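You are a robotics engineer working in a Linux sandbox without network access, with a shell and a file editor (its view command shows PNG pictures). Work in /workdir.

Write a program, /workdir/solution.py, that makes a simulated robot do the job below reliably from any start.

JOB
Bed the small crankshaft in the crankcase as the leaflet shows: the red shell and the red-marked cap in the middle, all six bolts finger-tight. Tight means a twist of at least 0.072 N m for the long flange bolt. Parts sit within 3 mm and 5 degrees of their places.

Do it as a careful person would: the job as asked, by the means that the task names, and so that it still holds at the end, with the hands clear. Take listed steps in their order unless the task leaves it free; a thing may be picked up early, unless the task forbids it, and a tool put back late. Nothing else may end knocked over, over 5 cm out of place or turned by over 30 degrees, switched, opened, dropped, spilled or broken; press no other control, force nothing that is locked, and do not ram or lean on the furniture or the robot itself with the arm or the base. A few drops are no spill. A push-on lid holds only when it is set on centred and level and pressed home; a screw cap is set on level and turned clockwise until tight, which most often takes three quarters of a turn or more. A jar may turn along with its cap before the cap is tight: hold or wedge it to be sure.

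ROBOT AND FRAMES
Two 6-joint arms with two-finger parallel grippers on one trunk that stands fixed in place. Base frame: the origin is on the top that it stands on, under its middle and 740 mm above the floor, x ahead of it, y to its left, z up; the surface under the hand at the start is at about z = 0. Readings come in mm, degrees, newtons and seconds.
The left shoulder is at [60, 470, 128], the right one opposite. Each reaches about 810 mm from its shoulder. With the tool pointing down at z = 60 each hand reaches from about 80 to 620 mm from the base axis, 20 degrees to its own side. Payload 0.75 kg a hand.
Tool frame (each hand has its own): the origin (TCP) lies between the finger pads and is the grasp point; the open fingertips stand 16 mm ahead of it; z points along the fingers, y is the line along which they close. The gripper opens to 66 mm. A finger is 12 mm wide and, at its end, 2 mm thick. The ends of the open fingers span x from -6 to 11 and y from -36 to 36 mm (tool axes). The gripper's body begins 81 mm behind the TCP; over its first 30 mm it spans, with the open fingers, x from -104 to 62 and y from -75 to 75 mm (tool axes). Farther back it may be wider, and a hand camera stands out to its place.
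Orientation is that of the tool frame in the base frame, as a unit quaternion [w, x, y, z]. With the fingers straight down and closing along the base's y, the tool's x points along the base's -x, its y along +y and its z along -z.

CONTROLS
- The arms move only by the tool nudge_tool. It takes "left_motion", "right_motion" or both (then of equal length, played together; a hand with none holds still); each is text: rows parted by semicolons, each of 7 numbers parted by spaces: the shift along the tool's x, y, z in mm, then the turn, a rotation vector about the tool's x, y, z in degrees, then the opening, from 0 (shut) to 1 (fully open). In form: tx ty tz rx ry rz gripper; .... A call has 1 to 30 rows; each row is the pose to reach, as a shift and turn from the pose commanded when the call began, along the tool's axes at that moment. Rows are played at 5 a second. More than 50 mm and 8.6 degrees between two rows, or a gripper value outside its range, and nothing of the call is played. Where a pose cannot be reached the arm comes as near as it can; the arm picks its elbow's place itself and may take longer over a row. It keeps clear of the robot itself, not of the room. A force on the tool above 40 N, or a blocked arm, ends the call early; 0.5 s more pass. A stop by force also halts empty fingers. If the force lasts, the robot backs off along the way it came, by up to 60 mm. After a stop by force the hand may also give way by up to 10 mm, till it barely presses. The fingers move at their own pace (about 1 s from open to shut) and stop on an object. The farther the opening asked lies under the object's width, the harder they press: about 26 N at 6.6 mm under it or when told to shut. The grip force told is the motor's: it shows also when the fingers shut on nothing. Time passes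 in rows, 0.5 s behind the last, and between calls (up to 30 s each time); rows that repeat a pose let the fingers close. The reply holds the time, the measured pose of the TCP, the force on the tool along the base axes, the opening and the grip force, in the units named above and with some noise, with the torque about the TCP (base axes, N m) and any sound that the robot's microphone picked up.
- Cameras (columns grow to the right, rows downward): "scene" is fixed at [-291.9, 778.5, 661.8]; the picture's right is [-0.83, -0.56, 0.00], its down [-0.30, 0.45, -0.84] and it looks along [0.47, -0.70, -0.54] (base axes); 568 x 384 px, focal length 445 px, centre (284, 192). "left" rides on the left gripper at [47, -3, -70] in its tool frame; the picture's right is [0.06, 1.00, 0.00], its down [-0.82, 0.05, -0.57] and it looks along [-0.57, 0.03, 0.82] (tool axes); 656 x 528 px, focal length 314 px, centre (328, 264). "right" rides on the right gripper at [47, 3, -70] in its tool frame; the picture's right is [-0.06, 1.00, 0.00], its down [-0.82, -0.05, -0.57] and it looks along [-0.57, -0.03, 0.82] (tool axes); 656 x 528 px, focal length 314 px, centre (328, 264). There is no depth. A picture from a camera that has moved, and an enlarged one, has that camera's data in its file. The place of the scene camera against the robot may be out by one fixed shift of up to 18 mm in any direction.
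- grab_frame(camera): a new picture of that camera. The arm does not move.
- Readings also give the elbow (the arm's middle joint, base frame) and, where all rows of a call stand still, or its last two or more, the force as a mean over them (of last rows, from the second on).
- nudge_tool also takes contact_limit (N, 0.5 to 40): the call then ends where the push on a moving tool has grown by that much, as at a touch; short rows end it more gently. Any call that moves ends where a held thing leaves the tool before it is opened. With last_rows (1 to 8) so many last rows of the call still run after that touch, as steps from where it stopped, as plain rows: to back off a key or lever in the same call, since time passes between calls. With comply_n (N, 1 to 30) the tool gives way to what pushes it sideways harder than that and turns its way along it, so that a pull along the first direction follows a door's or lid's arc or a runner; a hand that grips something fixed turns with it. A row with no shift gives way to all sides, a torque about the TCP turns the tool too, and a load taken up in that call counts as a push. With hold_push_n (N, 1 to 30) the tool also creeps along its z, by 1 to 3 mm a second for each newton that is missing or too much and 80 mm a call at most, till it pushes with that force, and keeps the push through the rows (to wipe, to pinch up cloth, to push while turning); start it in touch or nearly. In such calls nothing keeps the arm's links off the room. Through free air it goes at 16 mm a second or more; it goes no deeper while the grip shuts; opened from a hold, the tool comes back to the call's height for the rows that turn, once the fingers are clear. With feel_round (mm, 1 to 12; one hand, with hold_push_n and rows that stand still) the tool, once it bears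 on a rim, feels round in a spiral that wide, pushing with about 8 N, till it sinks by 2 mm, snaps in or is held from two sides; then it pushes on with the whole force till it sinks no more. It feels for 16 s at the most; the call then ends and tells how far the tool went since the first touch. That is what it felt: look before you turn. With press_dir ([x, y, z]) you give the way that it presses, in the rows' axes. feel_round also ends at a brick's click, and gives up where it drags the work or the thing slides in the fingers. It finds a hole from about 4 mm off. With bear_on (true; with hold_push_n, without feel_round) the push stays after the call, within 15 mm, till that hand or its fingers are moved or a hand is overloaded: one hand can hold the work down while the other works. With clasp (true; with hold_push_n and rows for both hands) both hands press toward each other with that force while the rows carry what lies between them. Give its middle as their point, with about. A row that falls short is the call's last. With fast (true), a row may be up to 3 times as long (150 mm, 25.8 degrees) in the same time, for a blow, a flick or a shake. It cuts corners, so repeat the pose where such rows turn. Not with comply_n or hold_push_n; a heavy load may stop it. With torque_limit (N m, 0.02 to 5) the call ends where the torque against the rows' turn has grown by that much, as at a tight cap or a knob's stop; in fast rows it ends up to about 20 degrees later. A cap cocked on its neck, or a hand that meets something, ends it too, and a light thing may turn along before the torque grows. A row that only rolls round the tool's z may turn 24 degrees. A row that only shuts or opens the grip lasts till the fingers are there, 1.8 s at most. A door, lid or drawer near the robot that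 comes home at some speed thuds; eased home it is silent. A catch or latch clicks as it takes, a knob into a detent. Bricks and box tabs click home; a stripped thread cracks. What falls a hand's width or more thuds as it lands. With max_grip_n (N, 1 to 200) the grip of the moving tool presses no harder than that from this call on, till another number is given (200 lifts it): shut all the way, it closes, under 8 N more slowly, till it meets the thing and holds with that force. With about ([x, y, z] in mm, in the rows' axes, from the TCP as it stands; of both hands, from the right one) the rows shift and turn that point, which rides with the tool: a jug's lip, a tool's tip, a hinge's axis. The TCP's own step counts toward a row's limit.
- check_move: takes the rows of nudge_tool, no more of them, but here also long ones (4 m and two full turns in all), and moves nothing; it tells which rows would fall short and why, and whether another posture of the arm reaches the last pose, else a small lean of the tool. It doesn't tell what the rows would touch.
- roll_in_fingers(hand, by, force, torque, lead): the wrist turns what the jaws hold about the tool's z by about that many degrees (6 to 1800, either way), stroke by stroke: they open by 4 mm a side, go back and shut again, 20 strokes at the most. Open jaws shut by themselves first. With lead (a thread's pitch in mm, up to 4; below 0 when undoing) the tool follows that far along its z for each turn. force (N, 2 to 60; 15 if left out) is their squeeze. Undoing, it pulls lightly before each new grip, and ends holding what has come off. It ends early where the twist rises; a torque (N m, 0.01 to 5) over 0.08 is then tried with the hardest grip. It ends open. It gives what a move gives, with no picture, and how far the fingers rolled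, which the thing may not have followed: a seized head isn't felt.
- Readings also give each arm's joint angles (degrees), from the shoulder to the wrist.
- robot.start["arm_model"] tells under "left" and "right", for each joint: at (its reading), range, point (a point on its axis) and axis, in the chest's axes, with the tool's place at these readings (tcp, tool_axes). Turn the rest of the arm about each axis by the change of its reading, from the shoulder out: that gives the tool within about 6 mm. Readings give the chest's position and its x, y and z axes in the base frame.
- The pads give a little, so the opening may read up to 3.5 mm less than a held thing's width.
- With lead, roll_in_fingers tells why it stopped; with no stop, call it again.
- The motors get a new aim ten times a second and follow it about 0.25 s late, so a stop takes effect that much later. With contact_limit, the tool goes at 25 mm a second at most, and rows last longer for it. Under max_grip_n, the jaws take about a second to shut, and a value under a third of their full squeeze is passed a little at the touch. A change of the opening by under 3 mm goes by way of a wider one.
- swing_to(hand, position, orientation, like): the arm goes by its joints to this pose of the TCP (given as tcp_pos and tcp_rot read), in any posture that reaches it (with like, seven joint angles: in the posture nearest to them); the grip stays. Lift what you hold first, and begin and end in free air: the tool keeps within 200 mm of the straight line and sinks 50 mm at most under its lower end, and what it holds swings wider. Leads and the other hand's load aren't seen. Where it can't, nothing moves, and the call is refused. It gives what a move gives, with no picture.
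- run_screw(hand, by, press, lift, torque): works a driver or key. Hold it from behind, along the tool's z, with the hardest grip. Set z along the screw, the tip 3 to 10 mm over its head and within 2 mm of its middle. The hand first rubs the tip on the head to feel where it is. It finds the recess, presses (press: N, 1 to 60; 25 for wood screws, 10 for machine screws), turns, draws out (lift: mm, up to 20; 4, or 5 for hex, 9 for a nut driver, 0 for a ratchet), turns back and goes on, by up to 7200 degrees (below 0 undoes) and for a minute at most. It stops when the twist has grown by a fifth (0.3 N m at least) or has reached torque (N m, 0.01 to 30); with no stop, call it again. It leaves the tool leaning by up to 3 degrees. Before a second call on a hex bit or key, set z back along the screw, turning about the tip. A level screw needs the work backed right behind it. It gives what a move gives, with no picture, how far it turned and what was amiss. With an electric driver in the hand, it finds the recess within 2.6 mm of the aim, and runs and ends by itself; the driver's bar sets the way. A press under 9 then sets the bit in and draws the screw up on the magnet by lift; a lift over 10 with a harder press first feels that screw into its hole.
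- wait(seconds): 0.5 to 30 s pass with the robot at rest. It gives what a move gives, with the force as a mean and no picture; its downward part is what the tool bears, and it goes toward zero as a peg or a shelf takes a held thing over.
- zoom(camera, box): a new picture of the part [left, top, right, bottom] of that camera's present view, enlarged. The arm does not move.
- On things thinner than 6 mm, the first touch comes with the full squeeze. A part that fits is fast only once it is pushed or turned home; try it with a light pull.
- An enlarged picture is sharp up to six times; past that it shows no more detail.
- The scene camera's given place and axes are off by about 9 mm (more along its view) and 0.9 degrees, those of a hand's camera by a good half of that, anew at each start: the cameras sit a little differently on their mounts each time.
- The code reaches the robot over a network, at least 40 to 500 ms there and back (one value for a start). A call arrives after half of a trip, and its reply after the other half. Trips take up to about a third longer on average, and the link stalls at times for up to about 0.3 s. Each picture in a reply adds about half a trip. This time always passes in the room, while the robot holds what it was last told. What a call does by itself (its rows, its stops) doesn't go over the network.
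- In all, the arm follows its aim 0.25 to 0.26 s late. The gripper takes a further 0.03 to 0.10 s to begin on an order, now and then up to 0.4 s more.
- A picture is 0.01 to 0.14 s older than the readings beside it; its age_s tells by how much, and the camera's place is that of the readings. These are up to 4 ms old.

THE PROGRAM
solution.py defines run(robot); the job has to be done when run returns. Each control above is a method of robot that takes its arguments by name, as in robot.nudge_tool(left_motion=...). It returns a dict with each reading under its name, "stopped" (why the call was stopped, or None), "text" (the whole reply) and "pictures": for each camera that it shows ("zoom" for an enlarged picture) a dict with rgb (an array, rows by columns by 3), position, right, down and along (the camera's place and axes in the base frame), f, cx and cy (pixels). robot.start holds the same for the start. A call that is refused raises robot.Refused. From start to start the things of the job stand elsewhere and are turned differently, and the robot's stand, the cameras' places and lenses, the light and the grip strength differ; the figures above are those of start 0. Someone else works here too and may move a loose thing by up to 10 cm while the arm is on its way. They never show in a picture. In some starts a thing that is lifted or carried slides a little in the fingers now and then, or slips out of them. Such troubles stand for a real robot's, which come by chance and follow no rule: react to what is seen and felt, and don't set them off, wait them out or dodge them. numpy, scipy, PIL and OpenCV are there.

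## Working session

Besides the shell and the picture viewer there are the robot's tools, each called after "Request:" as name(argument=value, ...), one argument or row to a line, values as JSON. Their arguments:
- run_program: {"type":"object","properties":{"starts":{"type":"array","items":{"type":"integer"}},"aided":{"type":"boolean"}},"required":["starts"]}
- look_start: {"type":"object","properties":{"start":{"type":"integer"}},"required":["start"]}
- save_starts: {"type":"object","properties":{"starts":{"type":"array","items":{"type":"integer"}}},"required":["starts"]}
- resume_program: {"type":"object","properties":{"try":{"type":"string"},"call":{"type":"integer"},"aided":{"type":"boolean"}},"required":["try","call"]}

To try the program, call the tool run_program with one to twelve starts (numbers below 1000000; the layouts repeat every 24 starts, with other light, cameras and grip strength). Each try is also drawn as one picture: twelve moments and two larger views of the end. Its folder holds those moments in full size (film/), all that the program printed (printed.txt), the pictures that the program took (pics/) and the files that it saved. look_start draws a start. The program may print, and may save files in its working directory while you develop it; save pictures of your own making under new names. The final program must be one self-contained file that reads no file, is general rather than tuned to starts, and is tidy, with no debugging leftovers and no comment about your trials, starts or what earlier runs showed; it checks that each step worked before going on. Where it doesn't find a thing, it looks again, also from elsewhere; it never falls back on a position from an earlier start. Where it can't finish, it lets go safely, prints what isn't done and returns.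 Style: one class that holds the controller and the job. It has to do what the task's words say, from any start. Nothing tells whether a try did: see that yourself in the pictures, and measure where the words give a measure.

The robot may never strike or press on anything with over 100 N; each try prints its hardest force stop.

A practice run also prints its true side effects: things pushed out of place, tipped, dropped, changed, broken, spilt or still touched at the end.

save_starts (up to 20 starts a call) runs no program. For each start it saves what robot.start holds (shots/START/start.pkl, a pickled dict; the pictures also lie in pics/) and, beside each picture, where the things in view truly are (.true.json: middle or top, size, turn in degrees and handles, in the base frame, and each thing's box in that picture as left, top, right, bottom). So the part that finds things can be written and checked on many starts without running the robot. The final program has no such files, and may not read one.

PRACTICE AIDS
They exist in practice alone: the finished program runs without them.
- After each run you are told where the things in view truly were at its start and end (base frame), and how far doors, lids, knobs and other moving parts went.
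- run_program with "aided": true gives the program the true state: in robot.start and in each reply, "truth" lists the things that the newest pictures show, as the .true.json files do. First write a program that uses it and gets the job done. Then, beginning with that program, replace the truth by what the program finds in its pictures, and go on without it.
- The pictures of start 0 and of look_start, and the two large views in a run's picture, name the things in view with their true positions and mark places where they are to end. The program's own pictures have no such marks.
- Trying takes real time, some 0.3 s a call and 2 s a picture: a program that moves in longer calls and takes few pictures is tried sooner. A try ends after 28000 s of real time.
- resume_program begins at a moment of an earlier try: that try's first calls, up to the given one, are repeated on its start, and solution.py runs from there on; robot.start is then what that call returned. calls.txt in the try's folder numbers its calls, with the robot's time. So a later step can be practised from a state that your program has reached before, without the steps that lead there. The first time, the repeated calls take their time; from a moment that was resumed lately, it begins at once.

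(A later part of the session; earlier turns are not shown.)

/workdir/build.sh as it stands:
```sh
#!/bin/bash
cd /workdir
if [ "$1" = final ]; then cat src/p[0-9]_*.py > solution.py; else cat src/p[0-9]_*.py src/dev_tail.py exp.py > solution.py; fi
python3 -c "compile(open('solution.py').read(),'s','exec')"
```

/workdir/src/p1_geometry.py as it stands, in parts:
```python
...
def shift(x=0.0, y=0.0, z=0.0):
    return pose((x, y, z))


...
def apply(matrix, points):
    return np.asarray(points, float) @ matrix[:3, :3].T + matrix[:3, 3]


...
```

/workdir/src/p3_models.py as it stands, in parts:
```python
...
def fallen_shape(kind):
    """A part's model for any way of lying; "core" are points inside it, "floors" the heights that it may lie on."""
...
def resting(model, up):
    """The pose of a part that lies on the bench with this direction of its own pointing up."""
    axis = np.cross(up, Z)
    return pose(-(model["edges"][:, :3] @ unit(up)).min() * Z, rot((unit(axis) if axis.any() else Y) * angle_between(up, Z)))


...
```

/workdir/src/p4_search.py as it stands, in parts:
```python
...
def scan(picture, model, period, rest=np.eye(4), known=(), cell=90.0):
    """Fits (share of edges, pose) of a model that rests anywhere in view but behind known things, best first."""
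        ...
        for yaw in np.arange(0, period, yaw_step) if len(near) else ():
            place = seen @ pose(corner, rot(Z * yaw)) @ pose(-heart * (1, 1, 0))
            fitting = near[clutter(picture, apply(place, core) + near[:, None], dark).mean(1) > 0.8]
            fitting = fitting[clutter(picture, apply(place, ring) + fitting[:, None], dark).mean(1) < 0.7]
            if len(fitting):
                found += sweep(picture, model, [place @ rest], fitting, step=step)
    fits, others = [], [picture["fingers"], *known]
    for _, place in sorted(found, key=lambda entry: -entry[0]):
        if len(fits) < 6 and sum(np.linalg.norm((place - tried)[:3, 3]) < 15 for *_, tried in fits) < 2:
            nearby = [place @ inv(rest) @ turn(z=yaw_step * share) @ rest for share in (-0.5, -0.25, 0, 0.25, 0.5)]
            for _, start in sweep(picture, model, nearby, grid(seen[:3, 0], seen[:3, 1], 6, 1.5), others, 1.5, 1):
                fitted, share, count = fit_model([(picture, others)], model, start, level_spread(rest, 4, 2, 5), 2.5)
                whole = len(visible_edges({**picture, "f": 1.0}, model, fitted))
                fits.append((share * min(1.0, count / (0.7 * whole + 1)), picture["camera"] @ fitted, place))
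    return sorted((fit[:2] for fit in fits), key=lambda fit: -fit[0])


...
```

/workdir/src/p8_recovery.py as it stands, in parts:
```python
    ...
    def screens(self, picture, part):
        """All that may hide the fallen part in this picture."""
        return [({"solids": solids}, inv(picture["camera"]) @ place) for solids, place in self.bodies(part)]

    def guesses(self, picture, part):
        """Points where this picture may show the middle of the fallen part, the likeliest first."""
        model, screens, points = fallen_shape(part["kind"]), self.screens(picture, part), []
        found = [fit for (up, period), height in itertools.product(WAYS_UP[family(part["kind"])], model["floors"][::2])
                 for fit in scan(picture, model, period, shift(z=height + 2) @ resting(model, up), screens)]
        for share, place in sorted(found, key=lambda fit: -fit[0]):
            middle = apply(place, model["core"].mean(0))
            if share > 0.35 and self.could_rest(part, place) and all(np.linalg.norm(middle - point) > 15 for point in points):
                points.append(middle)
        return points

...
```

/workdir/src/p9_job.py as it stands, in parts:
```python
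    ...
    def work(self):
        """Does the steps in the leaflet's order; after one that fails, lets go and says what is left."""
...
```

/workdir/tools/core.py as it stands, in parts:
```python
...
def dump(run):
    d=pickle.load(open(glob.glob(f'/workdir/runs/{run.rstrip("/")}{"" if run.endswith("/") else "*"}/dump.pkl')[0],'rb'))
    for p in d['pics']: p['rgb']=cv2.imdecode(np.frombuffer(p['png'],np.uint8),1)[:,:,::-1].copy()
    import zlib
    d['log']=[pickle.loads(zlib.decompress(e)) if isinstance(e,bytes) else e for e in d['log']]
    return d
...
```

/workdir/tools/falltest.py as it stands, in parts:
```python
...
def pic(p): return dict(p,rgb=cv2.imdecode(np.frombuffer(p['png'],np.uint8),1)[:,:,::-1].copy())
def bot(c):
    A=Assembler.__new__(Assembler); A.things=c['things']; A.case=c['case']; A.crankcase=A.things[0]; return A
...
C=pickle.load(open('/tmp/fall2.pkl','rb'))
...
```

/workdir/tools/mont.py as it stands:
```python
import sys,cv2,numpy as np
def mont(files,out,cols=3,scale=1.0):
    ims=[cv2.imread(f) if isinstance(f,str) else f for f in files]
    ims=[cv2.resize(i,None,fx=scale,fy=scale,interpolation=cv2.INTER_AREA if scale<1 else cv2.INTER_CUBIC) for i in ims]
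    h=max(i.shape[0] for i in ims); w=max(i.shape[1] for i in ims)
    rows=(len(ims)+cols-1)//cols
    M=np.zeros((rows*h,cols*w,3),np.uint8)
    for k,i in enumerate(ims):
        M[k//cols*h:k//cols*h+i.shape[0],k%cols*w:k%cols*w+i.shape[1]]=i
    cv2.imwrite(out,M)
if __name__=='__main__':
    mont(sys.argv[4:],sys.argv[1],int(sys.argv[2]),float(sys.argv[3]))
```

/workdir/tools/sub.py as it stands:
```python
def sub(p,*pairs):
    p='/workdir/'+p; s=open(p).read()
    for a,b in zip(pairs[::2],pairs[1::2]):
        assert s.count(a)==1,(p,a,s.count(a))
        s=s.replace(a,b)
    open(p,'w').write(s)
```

```bash
cd /workdir && cat > /tmp/v.py <<'EOF'
import sys; sys.argv=['x']; sys.path.insert(0,'/workdir/tools')
import core
from falltest import *
for i,up in ((0,Y),(14,X)):
    c=C[i]; A=bot(c); p=pic(c['ov'][0]); tr=np.array(c['truth']['centre'],float); part=c['part']; m=fallen_shape(part['kind']); sc=A.screens(p,part)
    L=[]; sw=core.sweep
    def sweep2(*a,**k):
        r=sw(*a,**k)
        if 'step' in k: L.extend(r)
        return r
    core.sweep=sweep2
    R=core.scan(p,m,360,shift(z=2)@resting(m,up),sc); core.sweep=sw
    L.sort(key=lambda e:-e[0]); print(len(L),tr)
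    for k,(s,P) in enumerate(L):
        mid=apply(p['camera']@P,m['core'].mean(0))
        if k<8 or np.linalg.norm((mid-tr)[:2])<15 and k<200: print(k,round(float(s),3),mid)
    print([(round(s,2),apply(P,m['core'].mean(0)).round()) for s,P in R])
EOF
python3 /tmp/v.py | head -60
```

```text
311 [ 139. -185.    9.]
0 0.414 [  69.09 -214.53   10.5 ]
1 0.411 [  78.09 -238.53   10.5 ]
2 0.349 [ 93.97 -39.17  10.5 ]
3 0.334 [ 93.97 -42.17  10.5 ]
4 0.29 [ 196.89 -120.73   10.5 ]
5 0.274 [ 112.89 -120.73   10.5 ]
6 0.259 [ 136.89 -189.73   10.5 ]
7 0.246 [297.52 -48.92  10.5 ]
8 0.243 [ 135.26 -186.92   10.5 ]
70 0.105 [ 139.53 -178.47   10.5 ]
77 0.1 [ 137.58 -187.87   10.5 ]
80 0.099 [ 126.26 -183.92   10.5 ]
98 0.085 [ 144.52 -177.92   10.5 ]
156 0.056 [ 134.86 -187.49   10.5 ]
[(0.53, array([  67., -212.,   10.])), (0.47, array([  76., -232.,   10.])), (0.36, array([ 93., -40.,  10.])), (0.36, array([ 93., -40.,  10.])), (0.35, array([ 117., -121.,   11.])), (0.33, array([ 197., -121.,   11.]))]
206 [ 296. -473.   36.]
0 0.37 [ 432.43 -333.52   38.  ]
1 0.288 [ 514.15 -681.16   38.  ]
2 0.272 [ 518.38 -681.79   38.  ]
3 0.272 [ 288.18 -470.     38.  ]
4 0.264 [ 432.43 -333.52   38.  ]
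5 0.251 [ 293.05 -472.3    38.  ]
6 0.247 [ 389.38 -330.2    38.  ]
7 0.246 [ 433.56 -332.72   38.  ]
12 0.209 [ 287.99 -471.37   38.  ]
15 0.182 [ 296.05 -473.69   38.  ]
21 0.166 [ 282.74 -475.08   38.  ]
25 0.156 [ 290.13 -471.98   38.  ]
27 0.152 [ 293.13 -480.01   38.  ]
28 0.152 [ 290.38 -477.2    38.  ]
29 0.147 [ 285.43 -468.52   38.  ]
38 0.14 [ 293.42 -475.02   38.  ]
45 0.135 [ 293.38 -474.79   38.  ]
51 0.128 [ 294.74 -479.92   38.  ]
85 0.099 [ 287.99 -468.62   38.  ]
86 0.099 [ 293.42 -482.97   38.  ]
87 0.098 [ 287.44 -475.64   38.  ]
95 0.095 [ 292.15 -477.16   38.  ]
101 0.087 [ 297.43 -483.48   38.  ]
137 0.053 [ 286.56 -467.72   38.  ]
158 0.035 [ 288.14 -484.78   38.  ]
177 0.025 [ 292.15 -480.84   38.  ]
[(0.43, array([ 527., -690.,   38.])), (0.41, array([ 521., -686.,   38.])), (0.34, array([ 294., -471.,   38.])), (0.32, array([ 290., -469.,   38.])), (0.15, array([ 436., -340.,   38.])), (0.15, array([ 436., -340.,   38.]))]
```

```bash
cd /workdir && cat > /tmp/e1.py <<'EOF'
import sys; sys.path.insert(0,'/workdir/tools')
from sub import sub
sub('src/p4_search.py','if len(fits) < 6 and sum(','if len(fits) < (10 if known else 6) and sum(')
sub('src/p8_recovery.py','if share > 0.35 and self.could_rest','if share > 0.3 and self.could_rest')
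EOF
python3 /tmp/e1.py; cp exp.py exp_scatter.py; cat > exp.py <<'EOF'
def experiment(d):
    d.work()
EOF
./build.sh
```

```text
(no output)
```

Request:
run_program(
  starts=[3,13,35,45,42,4,11,16,21,12],
  aided=true,
)

```text
start 3: the program ran to its end; ended at 2198 s after 1074 calls; force stops 0; side effects: none; picture: runs/039_start3/film.png
truly, at the start (base frame, mm): small crankshaft middle [231.0, 415.0, 42.0], turned -65.0 degrees; copper bearing shell middle [39.0, 258.0, 21.0], turned -95.0 degrees; narrow main cap middle [207.0, -182.0, 14.0], turned -77.0 degrees; red bearing shell middle [29.0, 155.0, 21.0], turned -95.0 degrees; wide main cap middle [257.0, -88.0, 14.0], turned -109.0 degrees; copper bearing shell middle [34.0, 206.0, 21.0], turned -95.0 degrees; narrow main cap middle [202.0, -272.0, 14.0], turned -62.0 degrees; long flange bolt middle [61.0, -240.0, 29.0], turned -102.0 degrees; leaflet middle [460.0, 7.0, 133.0], turned -103.0 degrees; crankshaft holder middle [235.0, 406.0, 19.0], turned -65.0 degrees; long bolt holder middle [48.0, -190.0, 15.0], turned -102.0 degrees; shell holder middle [34.0, 206.0, 12.0], turned -95.0 degrees
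truly, at the end (base frame, mm): small crankshaft middle [160.0, 89.0, 72.0], turned -90.0 degrees; narrow main cap middle [160.0, 13.0, 86.0], turned -91.0 degrees; wide main cap middle [160.0, 80.0, 86.0], turned -89.0 degrees; narrow main cap middle [160.0, 146.0, 86.0], turned -90.0 degrees; long flange bolt middle [133.0, 14.0, 93.0], turned -94.0 degrees; long flange bolt middle [187.0, 80.0, 93.0], turned -91.0 degrees; long flange bolt middle [134.0, 146.0, 93.0], turned -90.0 degrees; long flange bolt middle [187.0, 146.0, 93.0], turned -89.0 degrees; crankshaft holder middle [235.0, 406.0, 19.0], turned -65.0 degrees; long bolt holder middle [48.0, -190.0, 15.0], turned -102.0 degrees; shell holder middle [33.0, 206.0, 12.0], turned -95.0 degrees
864 t1689 nudge_tool >> stopped in row 8 (left hand): the held thing left the tool; the commanded pose is now the measured one
864 t1689 taken bolt False 0.1
1015 t2052 nudge_tool >> right hand out of reach, approached as far as the arm can: row 5 (row 5: the arm would meet the robot's body; 
Stopped: a bolt that slipped from the fingers was not found again. Not done: putting the bolts in, tightening the bolts.
real 1684 cpu 165 MB 258

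start 13: the program ran to its end; ended at 3654 s after 2454 calls; force stops 5, the hardest at 45 N; side effects: none; picture: runs/039_start13/film.png
truly, at the start (base frame, mm): small crankshaft middle [241.0, 391.0, 42.0], turned -117.0 degrees; copper bearing shell middle [16.0, 281.0, 21.0], turned -99.0 degrees; narrow main cap middle [305.0, -130.0, 14.0], turned -49.0 degrees; red bearing shell middle [-1.0, 178.0, 21.0], turned -99.0 degrees; wide main cap middle [187.0, -70.0, 14.0], turned -86.0 degrees; copper bearing shell middle [8.0, 229.0, 21.0], turned -99.0 degrees; narrow main cap middle [131.0, -247.0, 14.0], turned -74.0 degrees; long flange bolt middle [69.0, -89.0, 29.0], turned -92.0 degrees; long flange bolt middle [115.0, -91.0, 29.0], turned -92.0 degrees; long flange bolt middle [67.0, -135.0, 29.0], turned -92.0 degrees; long flange bolt middle [113.0, -137.0, 29.0], turned -92.0 degrees; long flange bolt middle [65.0, -181.0, 29.0], turned -92.0 degrees; long flange bolt middle [111.0, -183.0, 29.0], turned -92.0 degrees; leaflet middle [464.0, -31.0, 133.0], turned -92.0 degrees; crankshaft holder middle [237.0, 382.0, 19.0], turned -117.0 degrees; long bolt holder middle [90.0, -136.0, 15.0], turned -92.0 degrees
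truly, at the end (base frame, mm): small crankshaft middle [160.0, 90.0, 72.0], turned -90.0 degrees; narrow main cap middle [160.0, 14.0, 86.0], turned -90.0 degrees; wide main cap middle [160.0, 80.0, 86.0], turned -91.0 degrees; narrow main cap middle [160.0, 147.0, 86.0], turned -90.0 degrees; long flange bolt middle [186.0, 14.0, 85.0], turned -106.0 degrees; long flange bolt middle [133.0, 14.0, 85.0], turned -123.0 degrees; long flange bolt middle [186.0, 80.0, 85.0], turned -124.0 degrees; long flange bolt middle [133.0, 80.0, 85.0], turned -107.0 degrees; long flange bolt middle [186.0, 146.0, 85.0], turned -110.0 degrees; long flange bolt middle [133.0, 146.0, 85.0], turned -150.0 degrees; crankshaft holder middle [237.0, 382.0, 19.0], turned -117.0 degrees; shell holder middle [8.0, 230.0, 12.0], turned -99.0 degrees; long bolt holder middle [90.0, -134.0, 15.0], turned -92.0 degrees; leaflet middle [464.0, -31.0, 133.0], turned -92.0 degrees
t the tool; the commanded pose is now the measured one
1110 t1706 taken bolt False 0.1
1121 t1722 FOUND bolt [136.1 79.7 108.7] up [0.0 0.0 1.0]
1367 t2091 nudge_tool >> stopped in row 6 (left hand): the held thing left the tool; the commanded pose is now the measured one
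1368 t2093 nudge_tool >> left hand out of reach, approached as far as the arm can: row 6 (row 6: joint 6 at its end (1 is at the should
1536 t2339 nudge_tool >> stopped in row 6 (left hand): the held thing left the tool; the commanded pose is now the measured one
1538 t2342 nudge_tool >> left hand out of reach, approached as far as the arm can: row 1 (row 1: joint 6 at its end (1 is at the should
1540 t2345 nudge_tool >> stopped in row 3 (left hand): the force on the tool passed its limit at 45 N (the readings are from after the 
1798 t2723 nudge_tool >> stopped in row 5 (left hand): the held thing left the tool; the commanded pose is now the measured one
1799 t2725 nudge_tool >> left hand out of reach, approached as far as the arm can: row 6 (row 6: joint 6 at its end (1 is at the should
1935 t2905 nudge_tool >> stopped in row 2 (left hand): the held thing left the tool; the commanded pose is now the measured one
1946 t2919 nudge_tool >> stopped in row 3 (left hand): the force on the tool passed its limit at 40 N (the readings are from after the 
1961 t2937 nudge_tool >> stopped in row 3 (left hand): the force on the tool passed its limit at 40 N (the readings are from after the 
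2017 t3019 nudge_tool >> stopped in row 6 (left hand): the held thing left the tool; the commanded pose is now the measured one
2018 t3021 nudge_tool >> left hand out of reach, approached as far as the arm can: row 7 (row 7: joint 6 at its end (1 is at the should
2139 t3182 nudge_tool >> stopped in row 2 (left hand): the held thing left the tool; the commanded pose is now the measured one
2150 t3196 nudge_tool >> stopped in row 3 (left hand): the force on the tool passed its limit at 40 N (the readings are from after the 
2165 t3214 nudge_tool >> stopped in row 3 (left hand): the force on the tool passed its limit at 40 N (the readings are from after the 
2312 t3440 nudge_tool >> left hand out of reach, approached as far as the arm can: row 1 (row 1: joint 6 at its end (1 is at the should
2316 t3449 nudge_tool >> left hand out of reach, approached as far as the arm can: row 3 (row 3: joint 6 at its end (1 is at the should
Done: the crankshaft is bedded and all six bolts are finger-tight.
real 2850 cpu 87 MB 259

start 35: the program ran to its end; ended at 2152 s after 1355 calls; force stops 0; side effects: none; picture: runs/039_start35/film.png
truly, at the start (base frame, mm): small crankshaft middle [47.0, -249.0, 42.0], turned 83.0 degrees; copper bearing shell middle [261.0, -265.0, 21.0], turned 110.0 degrees; narrow main cap middle [37.0, 295.0, 14.0], turned 100.0 degrees; red bearing shell middle [226.0, -167.0, 21.0], turned 110.0 degrees; wide main cap middle [65.0, 211.0, 14.0], turned 92.0 degrees; copper bearing shell middle [244.0, -216.0, 21.0], turned 110.0 degrees; narrow main cap middle [209.0, 245.0, 14.0], turned 54.0 degrees; long flange bolt middle [341.0, 151.0, 29.0], turned 89.0 degrees; long flange bolt middle [295.0, 151.0, 29.0], turned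 89.0 degrees; long flange bolt middle [341.0, 197.0, 29.0], turned 89.0 degrees; long flange bolt middle [295.0, 197.0, 29.0], turned 89.0 degrees; long flange bolt middle [342.0, 243.0, 29.0], turned 89.0 degrees; long flange bolt middle [296.0, 243.0, 29.0], turned 89.0 degrees; shell holder middle [244.0, -216.0, 12.0], turned 110.0 degrees; long bolt holder middle [318.0, 197.0, 15.0], turned 89.0 degrees; crankshaft holder middle [48.0, -240.0, 19.0], turned 83.0 degrees
truly, at the end (base frame, mm): small crankshaft middle [140.0, 10.0, 72.0], turned 90.0 degrees; narrow main cap middle [140.0, 87.0, 86.0], turned 90.0 degrees; wide main cap middle [140.0, 20.0, 86.0], turned 90.0 degrees; narrow main cap middle [140.0, -46.0, 86.0], turned 90.0 degrees; long flange bolt middle [114.0, 20.0, 85.0], turned 74.0 degrees; long flange bolt middle [167.0, 20.0, 85.0], turned 10.0 degrees; long flange bolt middle [113.0, -46.0, 85.0], turned 55.0 degrees; long flange bolt middle [114.0, 86.0, 85.0], turned 14.0 degrees; long flange bolt middle [166.0, -46.0, 85.0], turned 72.0 degrees; long flange bolt middle [167.0, 86.0, 85.0], turned 54.0 degrees; crankshaft holder middle [48.0, -240.0, 19.0], turned 83.0 degrees; shell holder middle [244.0, -215.0, 12.0], turned 110.0 degrees; long bolt holder middle [318.0, 197.0, 15.0], turned 89.0 degrees; leaflet middle [-189.0, 36.0, 133.0], turned 86.0 degrees
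165 t313  held copper shell 0.82 [1.5 0.0 -0.3 -0.0 -3.7 -0.0]
Done: the crankshaft is bedded and all six bolts are finger-tight.
real 1667 cpu 67 MB 258

start 45: the program ran to its end; ended at 2859 s after 1926 calls; force stops 4, the hardest at 49 N; side effects: none; picture: runs/039_start45/film.png
truly, at the start (base frame, mm): small crankshaft middle [202.0, 277.0, 42.0], turned -106.0 degrees; copper bearing shell middle [6.0, 285.0, 21.0], turned -93.0 degrees; narrow main cap middle [210.0, -279.0, 14.0], turned -64.0 degrees; red bearing shell middle [1.0, 181.0, 21.0], turned -93.0 degrees; wide main cap middle [204.0, -184.0, 14.0], turned -104.0 degrees; copper bearing shell middle [3.0, 233.0, 21.0], turned -93.0 degrees; narrow main cap middle [201.0, -391.0, 14.0], turned -102.0 degrees; long flange bolt middle [63.0, -176.0, 29.0], turned -107.0 degrees; long flange bolt middle [107.0, -189.0, 29.0], turned -107.0 degrees; long flange bolt middle [50.0, -220.0, 29.0], turned -107.0 degrees; long flange bolt middle [94.0, -233.0, 29.0], turned -107.0 degrees; long flange bolt middle [36.0, -263.0, 29.0], turned -107.0 degrees; long flange bolt middle [80.0, -277.0, 29.0], turned -107.0 degrees; leaflet middle [422.0, -83.0, 133.0], turned -75.0 degrees; crankshaft holder middle [200.0, 268.0, 19.0], turned -106.0 degrees; long bolt holder middle [72.0, -226.0, 15.0], turned -107.0 degrees
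truly, at the end (base frame, mm): small crankshaft middle [160.0, -10.0, 72.0], turned -90.0 degrees; narrow main cap middle [160.0, 46.0, 86.0], turned -89.0 degrees; wide main cap middle [160.0, -20.0, 86.0], turned -90.0 degrees; copper bearing shell middle [160.0, 46.0, 63.0], turned -90.0 degrees; narrow main cap middle [160.0, -86.0, 86.0], turned -90.0 degrees; long flange bolt middle [134.0, -20.0, 85.0], turned -108.0 degrees; long flange bolt middle [187.0, -20.0, 85.0], turned -106.0 degrees; long flange bolt middle [133.0, 46.0, 85.0], turned 54.0 degrees; long flange bolt middle [186.0, 46.0, 85.0], turned -54.0 degrees; long flange bolt middle [134.0, -86.0, 85.0], turned -109.0 degrees; long flange bolt middle [187.0, -86.0, 85.0], turned -168.0 degrees; crankshaft holder middle [200.0, 267.0, 19.0], turned -106.0 degrees; long bolt holder middle [72.0, -226.0, 15.0], turned -107.0 degrees; shell holder middle [4.0, 234.0, 12.0], turned -93.0 degrees; leaflet middle [422.0, -83.0, 133.0], turned -75.0 degrees
164 t288 LEVEL copper shell -18.82
278 t452 nudge_tool >> stopped in row 3 (left hand): the force on the tool passed its limit at 40 N (the readings are from after the 
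305 t497 DRAG True
305 t497 taken narrow cap False 65.8
310 t504  standing narrow cap 0.27 [6.9 0.6 -0.2 0.0 -0.0 -4.7] at [236.2 -399.2 0.1]
312 t506 taken narrow cap False 65.8
336 t539 nudge_tool >> stopped in row 2 (right hand): the held thing left the tool; the commanded pose is now the measured one
355 t574 FOUND narrow cap [288.1 -347.3 8.5] up [-0.0 1.0 -0.0]
397 t654 FOUND narrow cap [290.3 -460.0 7.8] up [0.0 1.0 -0.0]
456 t756 FOUND narrow cap [288.3 -458.3 36.0] up [1.0 -0.0 0.0]
497 t829 FOUND narrow cap [290.6 -459.3 36.3] up [1.0 0.0 -0.0]
540 t913 FOUND narrow cap [289.6 -458.3 0.0] up [-0.0 0.0 1.0]
818 t1313 nudge_tool >> stopped in row 12 (right hand): the held thing left the tool; the commanded pose is now the measured one
818 t1313 taken bolt False 0.0
829 t1328 FOUND bolt [92.0 -232.4 43.8] up [0.0 -0.0 1.0]
1010 t1573 taken bolt False 66.0
1084 t1662 taken bolt False 65.8
1384 t2088 nudge_tool >> stopped in row 2 (left hand): the force on the tool passed its limit at 49 N (the readings are from after the 
1385 t2089 nudge_tool >> stopped in row 4 (left hand): the force on the tool passed its limit at 42 N (the readings are from after the 
1398 t2104 nudge_tool >> stopped in row 4 (left hand): the force on the tool passed its limit at 48 N (the readings are from after the 
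1466 t2199 nudge_tool >> stopped in row 6 (left hand): the held thing left the tool; the commanded pose is now the measured one
Done: the crankshaft is bedded and all six bolts are finger-tight.
real 2309 cpu 110 MB 259

start 42: the program ran to its end; ended at 2847 s after 1705 calls; force stops 0; side effects: none; picture: runs/039_start42/film.png
truly, at the start (base frame, mm): small crankshaft middle [201.0, 326.0, 42.0], turned -105.0 degrees; copper bearing shell middle [-8.0, 265.0, 21.0], turned -84.0 degrees; narrow main cap middle [322.0, -266.0, 14.0], turned -119.0 degrees; red bearing shell middle [3.0, 161.0, 21.0], turned -84.0 degrees; wide main cap middle [181.0, -228.0, 14.0], turned -107.0 degrees; copper bearing shell middle [-2.0, 213.0, 21.0], turned -84.0 degrees; narrow main cap middle [115.0, -356.0, 14.0], turned -97.0 degrees; long flange bolt middle [13.0, -197.0, 29.0], turned -59.0 degrees; long flange bolt middle [52.0, -173.0, 29.0], turned -59.0 degrees; long flange bolt middle [36.0, -236.0, 29.0], turned -59.0 degrees; long flange bolt middle [76.0, -213.0, 29.0], turned -59.0 degrees; long flange bolt middle [60.0, -276.0, 29.0], turned -59.0 degrees; long flange bolt middle [99.0, -252.0, 29.0], turned -59.0 degrees; crankshaft holder middle [199.0, 317.0, 19.0], turned -105.0 degrees; grey bench bin middle [590.0, 450.0, 38.0], turned -94.0 degrees
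truly, at the end (base frame, mm): small crankshaft middle [160.0, -11.0, 72.0], turned -90.0 degrees; narrow main cap middle [160.0, 46.0, 86.0], turned -90.0 degrees; wide main cap middle [160.0, -20.0, 86.0], turned -90.0 degrees; narrow main cap middle [160.0, -86.0, 86.0], turned -90.0 degrees; long flange bolt middle [187.0, -20.0, 85.0], turned -48.0 degrees; long flange bolt middle [134.0, -20.0, 85.0], turned -66.0 degrees; long flange bolt middle [186.0, 46.0, 85.0], turned -55.0 degrees; long flange bolt middle [133.0, 46.0, 85.0], turned 125.0 degrees; long flange bolt middle [187.0, -86.0, 85.0], turned -53.0 degrees; long flange bolt middle [134.0, -86.0, 85.0], turned -52.0 degrees; crankshaft holder middle [199.0, 317.0, 19.0], turned -105.0 degrees; long bolt holder middle [56.0, -224.0, 15.0], turned -59.0 degrees; shell holder middle [-2.0, 213.0, 12.0], turned -84.0 degrees; leaflet middle [405.0, 85.0, 133.0], turned -99.0 degrees
207 t393 LEVEL copper shell 14.01
302 t555 DRAG True
302 t555 taken narrow cap False 65.8
307 t564  standing narrow cap 0.24 [-13.2 -1.1 -0.3 -0.0 -0.0 -0.8] at [155.4 -360.1 -0.7]
309 t566 taken narrow cap False 65.8
327 t600 DRAG True
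327 t600 taken narrow cap False 66.2
343 t633 FOUND narrow cap [154.9 -361.1 27.2] up [-0.0 -0.0 -1.0]
363 t673 DRAG True
379 t706 FOUND narrow cap [170.5 -364.3 27.1] up [-0.0 -0.0 -1.0]
398 t746 DRAG True
414 t779 FOUND narrow cap [188.8 -367.9 -1.0] up [-0.0 -0.0 1.0]
433 t819 DRAG True
433 t819 taken narrow cap False 65.9
438 t828  standing narrow cap 0.26 [8.6 1.3 -1.1 0.0 -0.0 -3.0] at [223.3 -377.9 -1.8]
440 t830 taken narrow cap False 65.9
1143 t1955 nudge_tool >> stopped in row 5 (left hand): the held thing left the tool; the commanded pose is now the measured one
1144 t1957 nudge_tool >> left hand out of reach, approached as far as the arm can: row 5 (row 5: joint 6 at its end (1 is at the should
Done: the crankshaft is bedded and all six bolts are finger-tight.
real 2227 cpu 112 MB 258

start 4: the program ran to its end; ended at 2860 s after 1933 calls; force stops 0; side effects: none; picture: runs/039_start4/film.png
truly, at the start (base frame, mm): small crankshaft middle [210.0, 255.0, 42.0], turned -103.0 degrees; copper bearing shell middle [61.0, 310.0, 21.0], turned -120.0 degrees; narrow main cap middle [226.0, -237.0, 14.0], turned -83.0 degrees; red bearing shell middle [9.0, 220.0, 21.0], turned -120.0 degrees; wide main cap middle [228.0, -172.0, 14.0], turned -68.0 degrees; copper bearing shell middle [35.0, 265.0, 21.0], turned -120.0 degrees; narrow main cap middle [278.0, -371.0, 14.0], turned -115.0 degrees; long flange bolt middle [54.0, -261.0, 29.0], turned -65.0 degrees; long flange bolt middle [116.0, -283.0, 29.0], turned -65.0 degrees; long flange bolt middle [94.0, -344.0, 29.0], turned -65.0 degrees; long flange bolt middle [135.0, -324.0, 29.0], turned -65.0 degrees; crankshaft holder middle [208.0, 246.0, 19.0], turned -103.0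 degrees; long bolt holder middle [95.0, -293.0, 15.0], turned -65.0 degrees; grey bench bin middle [590.0, 450.0, 38.0], turned -94.0 degrees; leaflet middle [450.0, -66.0, 133.0], turned -105.0 degrees
truly, at the end (base frame, mm): small crankshaft middle [160.0, -11.0, 72.0], turned -90.0 degrees; narrow main cap middle [160.0, 46.0, 86.0], turned -90.0 degrees; wide main cap middle [160.0, -20.0, 86.0], turned -90.0 degrees; narrow main cap middle [160.0, -86.0, 86.0], turned -89.0 degrees; long flange bolt middle [187.0, -20.0, 85.0], turned -121.0 degrees; long flange bolt middle [134.0, -20.0, 85.0], turned -106.0 degrees; long flange bolt middle [186.0, 46.0, 85.0], turned -129.0 degrees; long flange bolt middle [133.0, 46.0, 85.0], turned -108.0 degrees; long flange bolt middle [187.0, -86.0, 85.0], turned 177.0 degrees; long bolt holder middle [98.0, -281.0, 15.0], turned -66.0 degrees; crankshaft holder middle [208.0, 245.0, 19.0], turned -103.0 degrees; shell holder middle [35.0, 265.0, 12.0], turned -120.0 degrees; leaflet middle [450.0, -66.0, 133.0], turned -105.0 degrees
157 t266 SLID shell holder [8.0 -12.7 0.0 0.0 0.0 -20.0] True
157 t266 taken copper shell False 65.7
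261 t431 SLID shell holder [-11.6 9.1 0.0 0.0 0.0 19.5] True
500 t764 SLID bolt holder [-10.3 -10.9 0.0 0.0 0.0 0.0] True
500 t764 taken bolt False 65.9
562 t857 nudge_tool >> stopped in row 8 (right hand): the held thing left the tool; the commanded pose is now the measured one
581 t890 FOUND bolt [216.0 -181.6 9.4] up [1.0 0.0 0.1]
626 t974 FOUND bolt [293.7 -462.9 8.0] up [1.0 -0.0 0.1]
731 t1117 FOUND bolt [113.1 -297.5 37.9] up [1.0 0.0 0.1]
807 t1241 FOUND bolt [295.2 -463.2 7.6] up [1.0 -0.0 0.1]
896 t1348 nudge_tool >> stopped in row 9 (right hand): the held thing left the tool; the commanded pose is now the measured one
898 t1350  standing bolt holder 0.55 [2.1 0.1 -0.1 0.1 -0.0 0.1] at [102.6 -281.0 0.1]
935 t1421 FOUND bolt [298.6 -426.1 8.0] up [1.0 0.0 0.1]
1003 t1517 FOUND bolt [144.2 -311.9 45.4] up [0.0 0.0 1.0]
1647 t2449 nudge_tool >> stopped in row 6 (right hand): the held thing left the tool; the commanded pose is now the measured one
1654 t2461 nudge_tool >> stopped in row 6 (right hand): the held thing left the tool; the commanded pose is now the measured one
1910 t2828 nudge_tool >> stopped in row 2 (right hand): the held thing left the tool; the commanded pose is now the measured one
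Done: the crankshaft is bedded and all six bolts are finger-tight.
real 2214 cpu 108 MB 260

start 11: the program ran to its end; ended at 2718 s after 1537 calls; force stops 0; side effects: none; picture: runs/039_start11/film.png
truly, at the start (base frame, mm): small crankshaft middle [47.0, -249.0, 42.0], turned 83.0 degrees; copper bearing shell middle [261.0, -265.0, 21.0], turned 110.0 degrees; narrow main cap middle [37.0, 295.0, 14.0], turned 100.0 degrees; red bearing shell middle [226.0, -167.0, 21.0], turned 110.0 degrees; wide main cap middle [65.0, 211.0, 14.0], turned 92.0 degrees; copper bearing shell middle [244.0, -216.0, 21.0], turned 110.0 degrees; narrow main cap middle [209.0, 245.0, 14.0], turned 54.0 degrees; long flange bolt middle [341.0, 151.0, 29.0], turned 89.0 degrees; long flange bolt middle [295.0, 151.0, 29.0], turned 89.0 degrees; long flange bolt middle [341.0, 197.0, 29.0], turned 89.0 degrees; long flange bolt middle [295.0, 197.0, 29.0], turned 89.0 degrees; long flange bolt middle [342.0, 243.0, 29.0], turned 89.0 degrees; long flange bolt middle [296.0, 243.0, 29.0], turned 89.0 degrees; long bolt holder middle [318.0, 197.0, 15.0], turned 89.0 degrees; shell holder middle [244.0, -216.0, 12.0], turned 110.0 degrees; crankshaft holder middle [48.0, -240.0, 19.0], turned 83.0 degrees
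truly, at the end (base frame, mm): small crankshaft middle [140.0, 10.0, 72.0], turned 90.0 degrees; narrow main cap middle [140.0, 86.0, 86.0], turned 90.0 degrees; wide main cap middle [140.0, 20.0, 86.0], turned 90.0 degrees; narrow main cap middle [140.0, -46.0, 86.0], turned 90.0 degrees; long flange bolt middle [114.0, 20.0, 85.0], turned 56.0 degrees; long flange bolt middle [167.0, 20.0, 85.0], turned 70.0 degrees; long flange bolt middle [113.0, -46.0, 85.0], turned 73.0 degrees; long flange bolt middle [166.0, -46.0, 85.0], turned 72.0 degrees; long flange bolt middle [167.0, 86.0, 85.0], turned 68.0 degrees; crankshaft holder middle [48.0, -240.0, 19.0], turned 83.0 degrees; shell holder middle [244.0, -216.0, 12.0], turned 110.0 degrees; long bolt holder middle [319.0, 197.0, 15.0], turned 89.0 degrees; leaflet middle [-189.0, 36.0, 133.0], turned 86.0 degrees
247 t486 LEVEL copper shell 7.03
265 t518 LEVEL copper shell 7.17
284 t552 LEVEL copper shell 7.25
363 t696 taken narrow cap False 0.0
364 t698 nudge_tool >> stopped in row 1 (left hand): the held thing left the tool; the commanded pose is now the measured one
374 t714 FOUND narrow cap [30.7 296.1 0.4] up [0.0 0.0 1.0]
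395 t764 DRAG True
395 t764 taken narrow cap False 66.2
Done: the crankshaft is bedded and all six bolts are finger-tight.
real 2091 cpu 75 MB 258

start 16: the program ran to its end; ended at 2664 s after 1872 calls; force stops 1, the hardest at 40 N; side effects: none; picture: runs/039_start16/film.png
truly, at the start (base frame, mm): small crankshaft middle [60.0, -247.0, 42.0], turned 100.0 degrees; copper bearing shell middle [168.0, -287.0, 21.0], turned 59.0 degrees; narrow main cap middle [-26.0, 273.0, 14.0], turned 68.0 degrees; red bearing shell middle [222.0, -197.0, 21.0], turned 59.0 degrees; wide main cap middle [80.0, 193.0, 14.0], turned 104.0 degrees; copper bearing shell middle [195.0, -242.0, 21.0], turned 59.0 degrees; narrow main cap middle [166.0, 270.0, 14.0], turned 82.0 degrees; long flange bolt middle [289.0, 148.0, 29.0], turned 57.0 degrees; long flange bolt middle [314.0, 187.0, 29.0], turned 57.0 degrees; long flange bolt middle [275.0, 212.0, 29.0], turned 57.0 degrees; long flange bolt middle [339.0, 225.0, 29.0], turned 57.0 degrees; long flange bolt middle [300.0, 250.0, 29.0], turned 57.0 degrees; long bolt holder middle [294.0, 199.0, 15.0], turned 57.0 degrees; shell holder middle [195.0, -242.0, 12.0], turned 59.0 degrees; crankshaft holder middle [58.0, -237.0, 19.0], turned 100.0 degrees
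truly, at the end (base frame, mm): small crankshaft middle [140.0, 11.0, 72.0], turned 90.0 degrees; narrow main cap middle [140.0, 86.0, 86.0], turned 89.0 degrees; wide main cap middle [140.0, 19.0, 86.0], turned 90.0 degrees; narrow main cap middle [140.0, -46.0, 86.0], turned 89.0 degrees; long flange bolt middle [114.0, 20.0, 85.0], turned 11.0 degrees; long flange bolt middle [166.0, -46.0, 86.0], turned 111.0 degrees; long flange bolt middle [167.0, 20.0, 85.0], turned -19.0 degrees; long flange bolt middle [114.0, 86.0, 85.0], turned 14.0 degrees; long flange bolt middle [113.0, -46.0, 85.0], turned 13.0 degrees; long flange bolt middle [167.0, 86.0, 85.0], turned 14.0 degrees; shell holder middle [195.0, -242.0, 12.0], turned 59.0 degrees; crankshaft holder middle [59.0, -237.0, 19.0], turned 100.0 degrees; long bolt holder middle [295.0, 199.0, 15.0], turned 57.0 degrees
112 t215  held red shell 0.66 [0.6 -0.1 -0.1 0.1 -3.4 0.3]
318 t505 nudge_tool >> stopped in row 3 (right hand): the force on the tool passed its limit at 40 N (the readings are from after the
597 t885 taken narrow cap False 65.4
1588 t2284 nudge_tool >> stopped in row 6 (left hand): the held thing left the tool; the commanded pose is now the measured one
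1589 t2286 nudge_tool >> left hand out of reach, approached as far as the arm can: row 6 (row 6: joint 6 at its end (1 is at the should
1709 t2438 nudge_tool >> stopped in row 3 (left hand): the held thing left the tool; the commanded pose is now the measured one
1848 t2632 nudge_tool >> stopped in row 2 (right hand): the held thing left the tool; the commanded pose is now the measured one
Done: the crankshaft is bedded and all six bolts are finger-tight.
real 2233 cpu 67 MB 259

start 21: the program ran to its end; ended at 2138 s after 1369 calls; force stops 0; side effects: none; picture: runs/039_start21/film.png
truly, at the start (base frame, mm): small crankshaft middle [202.0, 277.0, 42.0], turned -106.0 degrees; copper bearing shell middle [6.0, 285.0, 21.0], turned -93.0 degrees; narrow main cap middle [210.0, -279.0, 14.0], turned -64.0 degrees; red bearing shell middle [1.0, 181.0, 21.0], turned -93.0 degrees; wide main cap middle [204.0, -184.0, 14.0], turned -104.0 degrees; copper bearing shell middle [3.0, 233.0, 21.0], turned -93.0 degrees; narrow main cap middle [201.0, -391.0, 14.0], turned -102.0 degrees; crankshaft holder middle [200.0, 268.0, 19.0], turned -106.0 degrees; long bolt holder middle [72.0, -226.0, 15.0], turned -107.0 degrees; grey bench bin middle [590.0, 450.0, 38.0], turned -94.0 degrees; leaflet middle [422.0, -83.0, 133.0], turned -75.0 degrees
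truly, at the end (base frame, mm): small crankshaft middle [160.0, -11.0, 72.0], turned -90.0 degrees; narrow main cap middle [160.0, 46.0, 86.0], turned -90.0 degrees; wide main cap middle [160.0, -20.0, 86.0], turned -90.0 degrees; narrow main cap middle [160.0, -86.0, 86.0], turned -90.0 degrees; long flange bolt middle [187.0, -20.0, 85.0], turned -124.0 degrees; long flange bolt middle [133.0, 46.0, 85.0], turned -109.0 degrees; long flange bolt middle [186.0, 46.0, 85.0], turned -108.0 degrees; long flange bolt middle [134.0, -86.0, 85.0], turned -107.0 degrees; long flange bolt middle [187.0, -86.0, 85.0], turned -124.0 degrees; crankshaft holder middle [200.0, 267.0, 19.0], turned -106.0 degrees; long bolt holder middle [72.0, -226.0, 15.0], turned -107.0 degrees; shell holder middle [3.0, 232.0, 12.0], turned -93.0 degrees; leaflet middle [422.0, -83.0, 133.0], turned -75.0 degrees
283 t495 DRAG True
283 t495 taken narrow cap False 65.8
835 t1323 nudge_tool >> stopped in row 6 (right hand): the held thing left the tool; the commanded pose is now the measured one
842 t1336 nudge_tool >> stopped in row 6 (right hand): the held thing left the tool; the commanded pose is now the measured one
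Done: the crankshaft is bedded and all six bolts are finger-tight.
real 1638 cpu 63 MB 259

start 12: the program ran to its end; ended at 2650 s after 1667 calls; force stops 0; side effects: none; picture: runs/039_start12/film.png
truly, at the start (base frame, mm): small crankshaft middle [185.0, 332.0, 42.0], turned -87.0 degrees; copper bearing shell middle [-33.0, 280.0, 21.0], turned -59.0 degrees; narrow main cap middle [134.0, -175.0, 14.0], turned -80.0 degrees; red bearing shell middle [21.0, 192.0, 21.0], turned -59.0 degrees; wide main cap middle [239.0, -195.0, 14.0], turned -91.0 degrees; copper bearing shell middle [-6.0, 236.0, 21.0], turned -59.0 degrees; narrow main cap middle [141.0, -292.0, 14.0], turned -79.0 degrees; long flange bolt middle [18.0, -237.0, 29.0], turned -89.0 degrees; long flange bolt middle [64.0, -236.0, 29.0], turned -89.0 degrees; long flange bolt middle [18.0, -283.0, 29.0], turned -89.0 degrees; long flange bolt middle [64.0, -282.0, 29.0], turned -89.0 degrees; long flange bolt middle [19.0, -329.0, 29.0], turned -89.0 degrees; long flange bolt middle [65.0, -328.0, 29.0], turned -89.0 degrees; grey bench bin middle [590.0, 450.0, 38.0], turned -94.0 degrees; crankshaft holder middle [185.0, 322.0, 19.0], turned -87.0 degrees; leaflet middle [444.0, -44.0, 133.0], turned -73.0 degrees
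truly, at the end (base frame, mm): small crankshaft middle [160.0, -10.0, 72.0], turned -90.0 degrees; narrow main cap middle [160.0, 46.0, 86.0], turned -89.0 degrees; wide main cap middle [160.0, -20.0, 86.0], turned -89.0 degrees; narrow main cap middle [160.0, -87.0, 86.0], turned -90.0 degrees; long flange bolt middle [134.0, -20.0, 85.0], turned -107.0 degrees; long flange bolt middle [186.0, -20.0, 85.0], turned -106.0 degrees; long flange bolt middle [134.0, 46.0, 85.0], turned -126.0 degrees; long flange bolt middle [187.0, 46.0, 85.0], turned -106.0 degrees; crankshaft holder middle [185.0, 322.0, 19.0], turned -87.0 degrees; long bolt holder middle [41.0, -282.0, 15.0], turned -89.0 degrees; shell holder middle [-6.0, 236.0, 12.0], turned -59.0 degrees; leaflet middle [444.0, -44.0, 133.0], turned -73.0 degrees
976 t1578 nudge_tool >> stopped in row 6 (right hand): the held thing left the tool; the commanded pose is now the measured one
989 t1597 nudge_tool >> stopped in row 1 (right hand): the held thing left the tool; the commanded pose is now the measured one
1119 t1793 nudge_tool >> stopped in row 1 (left hand): the held thing left the tool; the commanded pose is now the measured one
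1153 t1836 nudge_tool >> stopped in row 1 (left hand): the held thing left the tool; the commanded pose is now the measured one
1185 t1880 nudge_tool >> stopped in row 1 (left hand): the held thing left the tool; the commanded pose is now the measured one
1331 t2122 nudge_tool >> stopped in row 6 (right hand): the held thing left the tool; the commanded pose is now the measured one
Done: the crankshaft is bedded and all six bolts are finger-tight.
real 2120 cpu 66 MB 258
```

```bash
cd /workdir
cat > /tmp/v.py <<'EOF'
import sys; sys.path.insert(0,'/workdir/tools')
from core import *
d=dump('039_start12/')
for n,c,a,r in d['log']:
    if 968<=n<=996:
        h='right'
        rows=a.get(h+'_motion','').split(';')
        print(n,c,len(rows),rows[-1][-30:] if rows[0] else '', 'gap',r.get(h+'_finger_gap'),'grip',r.get(h+'_grip_force'),'q6',r.get(h+'_joint angles',[0])[-1],'T',r.get(h+'_wrist_torque',[0,0,0])[2],'F',r.get(h+'_ft_force'),'z',r.get(h+'_tcp_pos'),r.get('stopped'))
print([t for n,c,a,r in d['log'][-5:] for t in r.get('truth') or [] if 'flange' in t['name']][:1])
EOF
python3 /tmp/v.py; ls runs/039_start12; grep -h -E "run in|resists|INSPECT bolt|>>" runs/039_start12/notes.txt | sed -n 7,50p | cut -c1-130
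```

```text
968 nudge_tool 6 .131 -0.004 0.020 -0.099 1.000 gap 66.1 grip 0.2 q6 79.3 T -0.03 F [0.6, 2.4, -0.4] z [130.1, -80.2, 142.1] None
969 wait 1  gap 66.1 grip 0.1 q6 79.3 T -0.02 F [1.1, 2.9, 0.9] z [130.1, -80.2, 142.2] None
970 zoom 1  gap None grip None q6 0 T 0 F None z None None
971 nudge_tool 3  0.000 0.000 0.000 0.000 0.333 gap 21.7 grip 0.1 q6 79.3 T 0.02 F [-0.4, -2.4, -0.1] z [129.9, -81.3, 142.2] None
972 nudge_tool 29 4 -0.003 -0.000 -113.568 0.333 gap 21.7 grip 0.0 q6 -34.7 T 0.06 F [0.1, -1.5, -2.7] z [130.0, -82.0, 132.6] None
973 nudge_tool 6 027 -0.007 -0.005 -0.026 0.333 gap 21.7 grip 0.1 q6 -34.4 T 0.0 F [1.2, 4.9, 0.9] z [130.3, -79.7, 120.0] None
974 nudge_tool 3 .001 -0.000 -0.000 0.120 0.333 gap 21.7 grip 0.1 q6 -34.4 T -0.06 F [-0.6, -0.4, 0.0] z [130.1, -80.9, 121.3] None
975 nudge_tool 3  0.000 0.000 0.000 0.000 0.000 gap 12.2 grip 22.3 q6 -34.4 T -0.08 F [-1.0, -2.3, 0.2] z [131.0, -80.9, 121.3] None
976 nudge_tool 6 000 -0.000 0.000 135.000 0.000 gap 0.0 grip 17.0 q6 62.7 T -0.04 F [-0.2, 1.3, 0.5] z [122.1, -86.0, 120.3] stopped in row 6 (right hand): the held thing left the tool; the commanded pose is now the measured one
977 nudge_tool 7 00 -0.000 0.000 -135.000 0.333 gap 20.3 grip 0.0 q6 -72.2 T -0.2 F [4.1, -3.6, 5.4] z [135.1, -94.7, 120.3] None
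978 nudge_tool 2 00 -0.000 -0.000 -45.000 0.333 gap 21.0 grip 0.1 q6 -117.3 T -0.23 F [9.4, -4.7, 1.3] z [144.9, -92.2, 120.1] None
979 nudge_tool 13 0.407 1.916 0.118 83.545 0.333 gap 22.1 grip 0.0 q6 -35.4 T -0.06 F [-0.2, -1.1, -0.2] z [129.0, -82.0, 118.5] None
980 nudge_tool 3 0.789 0.119 -0.097 0.010 0.333 gap 22.1 grip 0.0 q6 -35.0 T 0.08 F [1.1, 3.5, 0.3] z [132.5, -81.0, 119.1] None
981 nudge_tool 3 .175 -0.093 0.039 -0.505 0.333 gap 22.1 grip 0.1 q6 -35.8 T -0.07 F [0.2, 3.9, 0.0] z [130.3, -81.8, 119.0] None
982 nudge_tool 3  0.000 0.000 0.000 0.000 0.000 gap 12.2 grip 21.5 q6 -35.8 T 0.02 F [0.8, 0.8, 0.8] z [131.4, -81.6, 119.1] None
983 nudge_tool 2 000 -0.000 -0.000 20.000 0.000 gap 12.7 grip 22.0 q6 -16.6 T 0.27 F [0.8, 0.7, 0.7] z [131.4, -82.7, 119.1] None
984 wait 1  gap 12.7 grip 22.1 q6 -16.3 T 0.18 F [1.7, 1.2, -0.3] z [131.3, -82.7, 119.1] None
985 nudge_tool 2 000 -0.000 -0.000 20.000 0.000 gap 12.7 grip 21.7 q6 3.5 T 0.18 F [-0.2, 0.1, 3.0] z [130.0, -84.9, 119.1] None
986 nudge_tool 2 .000 -0.000 0.000 20.000 0.000 gap 11.2 grip 22.1 q6 23.6 T 0.23 F [-1.6, -7.3, 1.8] z [127.6, -86.2, 119.0] None
987 wait 1  gap 11.1 grip 22.1 q6 23.8 T 0.16 F [-1.5, -7.4, 0.8] z [127.5, -86.3, 119.0] None
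988 nudge_tool 2 .000 -0.000 0.000 20.000 0.000 gap 0.5 grip 21.3 q6 43.7 T 0.06 F [-3.5, -7.2, 6.5] z [123.5, -87.5, 119.2] None
989 nudge_tool 2 .000 -0.000 0.000 20.000 0.000 gap 0.0 grip 17.3 q6 44.4 T -0.1 F [-0.2, -2.1, 2.1] z [122.8, -88.2, 119.4] stopped in row 1 (right hand): the held thing left the tool; the commanded pose is now the measured one
990 nudge_tool 2 .000 -0.000 0.000 20.000 0.000 gap 0.0 grip 17.2 q6 63.1 T 0.12 F [-1.3, -1.5, -0.2] z [122.4, -88.2, 119.4] None
991 nudge_tool 2 .000 -0.000 0.000 20.000 0.000 gap 0.0 grip 17.5 q6 83.3 T 0.07 F [-0.2, 3.2, 1.8] z [121.7, -87.7, 119.4] None
992 nudge_tool 2 0.000 0.000 0.000 20.000 0.000 gap 0.0 grip 17.5 q6 103.6 T 0.05 F [-0.5, 5.6, 4.0] z [121.4, -87.3, 119.4] None
993 nudge_tool 2 0.000 0.000 0.000 20.000 0.000 gap 0.0 grip 17.4 q6 123.2 T 0.07 F [-0.2, 0.3, 0.7] z [121.4, -87.4, 119.4] None
994 nudge_tool 7 00 -0.000 0.000 -135.000 0.333 gap 22.2 grip 0.1 q6 -10.6 T -0.05 F [0.3, -4.2, -0.7] z [124.1, -89.9, 120.2] None
995 nudge_tool 2 000 -0.000 0.000 -45.000 0.333 gap 20.3 grip 0.1 q6 -55.1 T -0.22 F [1.7, -8.4, 6.0] z [130.7, -94.7, 120.1] None
996 nudge_tool 5 .066 1.984 -0.988 21.589 0.333 gap 22.0 grip 0.1 q6 -34.8 T 0.0 F [0.3, -0.7, -0.4] z [130.1, -80.1, 118.2] None
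[{'name': 'long flange bolt', 'centre': [134.0, -20.0, 85.0], 'size': [17.0, 17.0, 50.0], 'yaw': -107.0, 'tilt': 0, 'foot_top_z': [60.0, 110.0]}]
calls.txt
dump.pkl
film
film.png
notes.txt
pics
printed.txt
solution.py
815 t1322 INSPECT bolt [-26.5 0.0 36.0] 0.86 [1.0 0.1 -1.9 0.0 0.0 -0.9]
858 t1387 INSPECT bolt [-26.5 0.0 36.0] 0.83 [-0.2 0.1 1.5 -0.0 -0.0 0.2]
957 t1540   resists False 0.28 0.18 12.1 12.5
958 t1542   resists True 0.22 0.22 12.1 13.3
962 t1548  run in True 2200 free 0.09 max 0.18
964 t1549 INSPECT bolt [-26.5 -66.0 28.4] 0.83 [0.1 0.4 1.6 -0.0 -0.0 -9.0]
976 t1578 nudge_tool >> stopped in row 6 (right hand): the held thing left the tool; the commanded pose is now the measured one
984 t1591   resists False 0.27 0.18 12.2 12.7
987 t1595   resists False 0.23 0.16 12.2 11.1
989 t1597 nudge_tool >> stopped in row 1 (right hand): the held thing left the tool; the commanded pose is now the measured one
1000 t1612   resists True 0.28 0.24 12.7 12.5
1004 t1618  run in True 380 free 0.09 max 0.18
1006 t1619 INSPECT bolt [-26.5 -66.0 28.6] 0.84 [-0.3 0.1 0.2 0.0 0.0 -16.3]
1115 t1789   resists False 0.28 0.18 11.9 12.3
1119 t1793 nudge_tool >> stopped in row 1 (left hand): the held thing left the tool; the commanded pose is now the measured one
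1146 t1829   resists False 0.27 0.17 13.6 11.8
1148 t1831   resists False 0.25 0.19 13.6 13.3
1153 t1836 nudge_tool >> stopped in row 1 (left hand): the held thing left the tool; the commanded pose is now the measured one
1178 t1873   resists False 0.26 0.18 13.5 12.0
1183 t1878   resists False 0.25 0.17 13.5 6.5
1185 t1880 nudge_tool >> stopped in row 1 (left hand): the held thing left the tool; the commanded pose is now the measured one
1192 t1891  run in False 2304 free 0.11 max 0.22
1194 t1893 INSPECT bolt [-26.5 66.0 28.0] 0.81 [0.1 0.2 0.1 -0.0 0.0 21.8]
1215 t1930   resists True 0.3 0.3 11.9 13.7
1219 t1936  run in True 20 free 0.11 max 0.22
1221 t1938 INSPECT bolt [-26.5 66.0 28.0] 0.84 [0.5 0.9 -1.3 -0.0 0.0 -34.4]
1311 t2083   resists True 0.31 0.21 12.0 12.2
1315 t2090  run in True 2180 free 0.09 max 0.18
1317 t2091 INSPECT bolt [-26.5 0.0 28.4] 0.86 [0.2 -0.3 1.6 0.0 0.0 -16.2]
1331 t2122 nudge_tool >> stopped in row 6 (right hand): the held thing left the tool; the commanded pose is now the measured one
1353 t2153   resists True 0.24 0.24 11.8 13.1
1357 t2159  run in True 380 free 0.09 max 0.18
1359 t2160 INSPECT bolt [-26.5 0.0 28.7] 0.88 [0.3 0.2 -0.0 -0.0 0.0 -17.5]
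1458 t2316   resists True 0.33 0.23 12.1 12.2
1462 t2322  run in True 2180 free 0.09 max 0.18
1464 t2324 INSPECT bolt [26.5 -66.0 28.4] 0.73 [-0.3 -0.0 0.0 0.0 -0.0 41.2]
1556 t2472   resists False 0.27 0.13 11.9 12.3
1557 t2473   resists True 0.21 0.21 11.9 13.3
1561 t2479  run in True 2200 free 0.11 max 0.22
1563 t2481 INSPECT bolt [26.5 66.0 28.4] 0.76 [0.2 0.1 -0.1 0.0 0.0 -16.4]
1657 t2631   resists False 0.25 0.15 11.8 12.3
1658 t2632   resists True 0.24 0.24 11.8 13.4
1662 t2639  run in True 2200 free 0.09 max 0.18
1664 t2640 INSPECT bolt [26.5 0.0 28.4] 0.86 [0.2 0.2 0.1 -0.0 0.0 -14.3]
```

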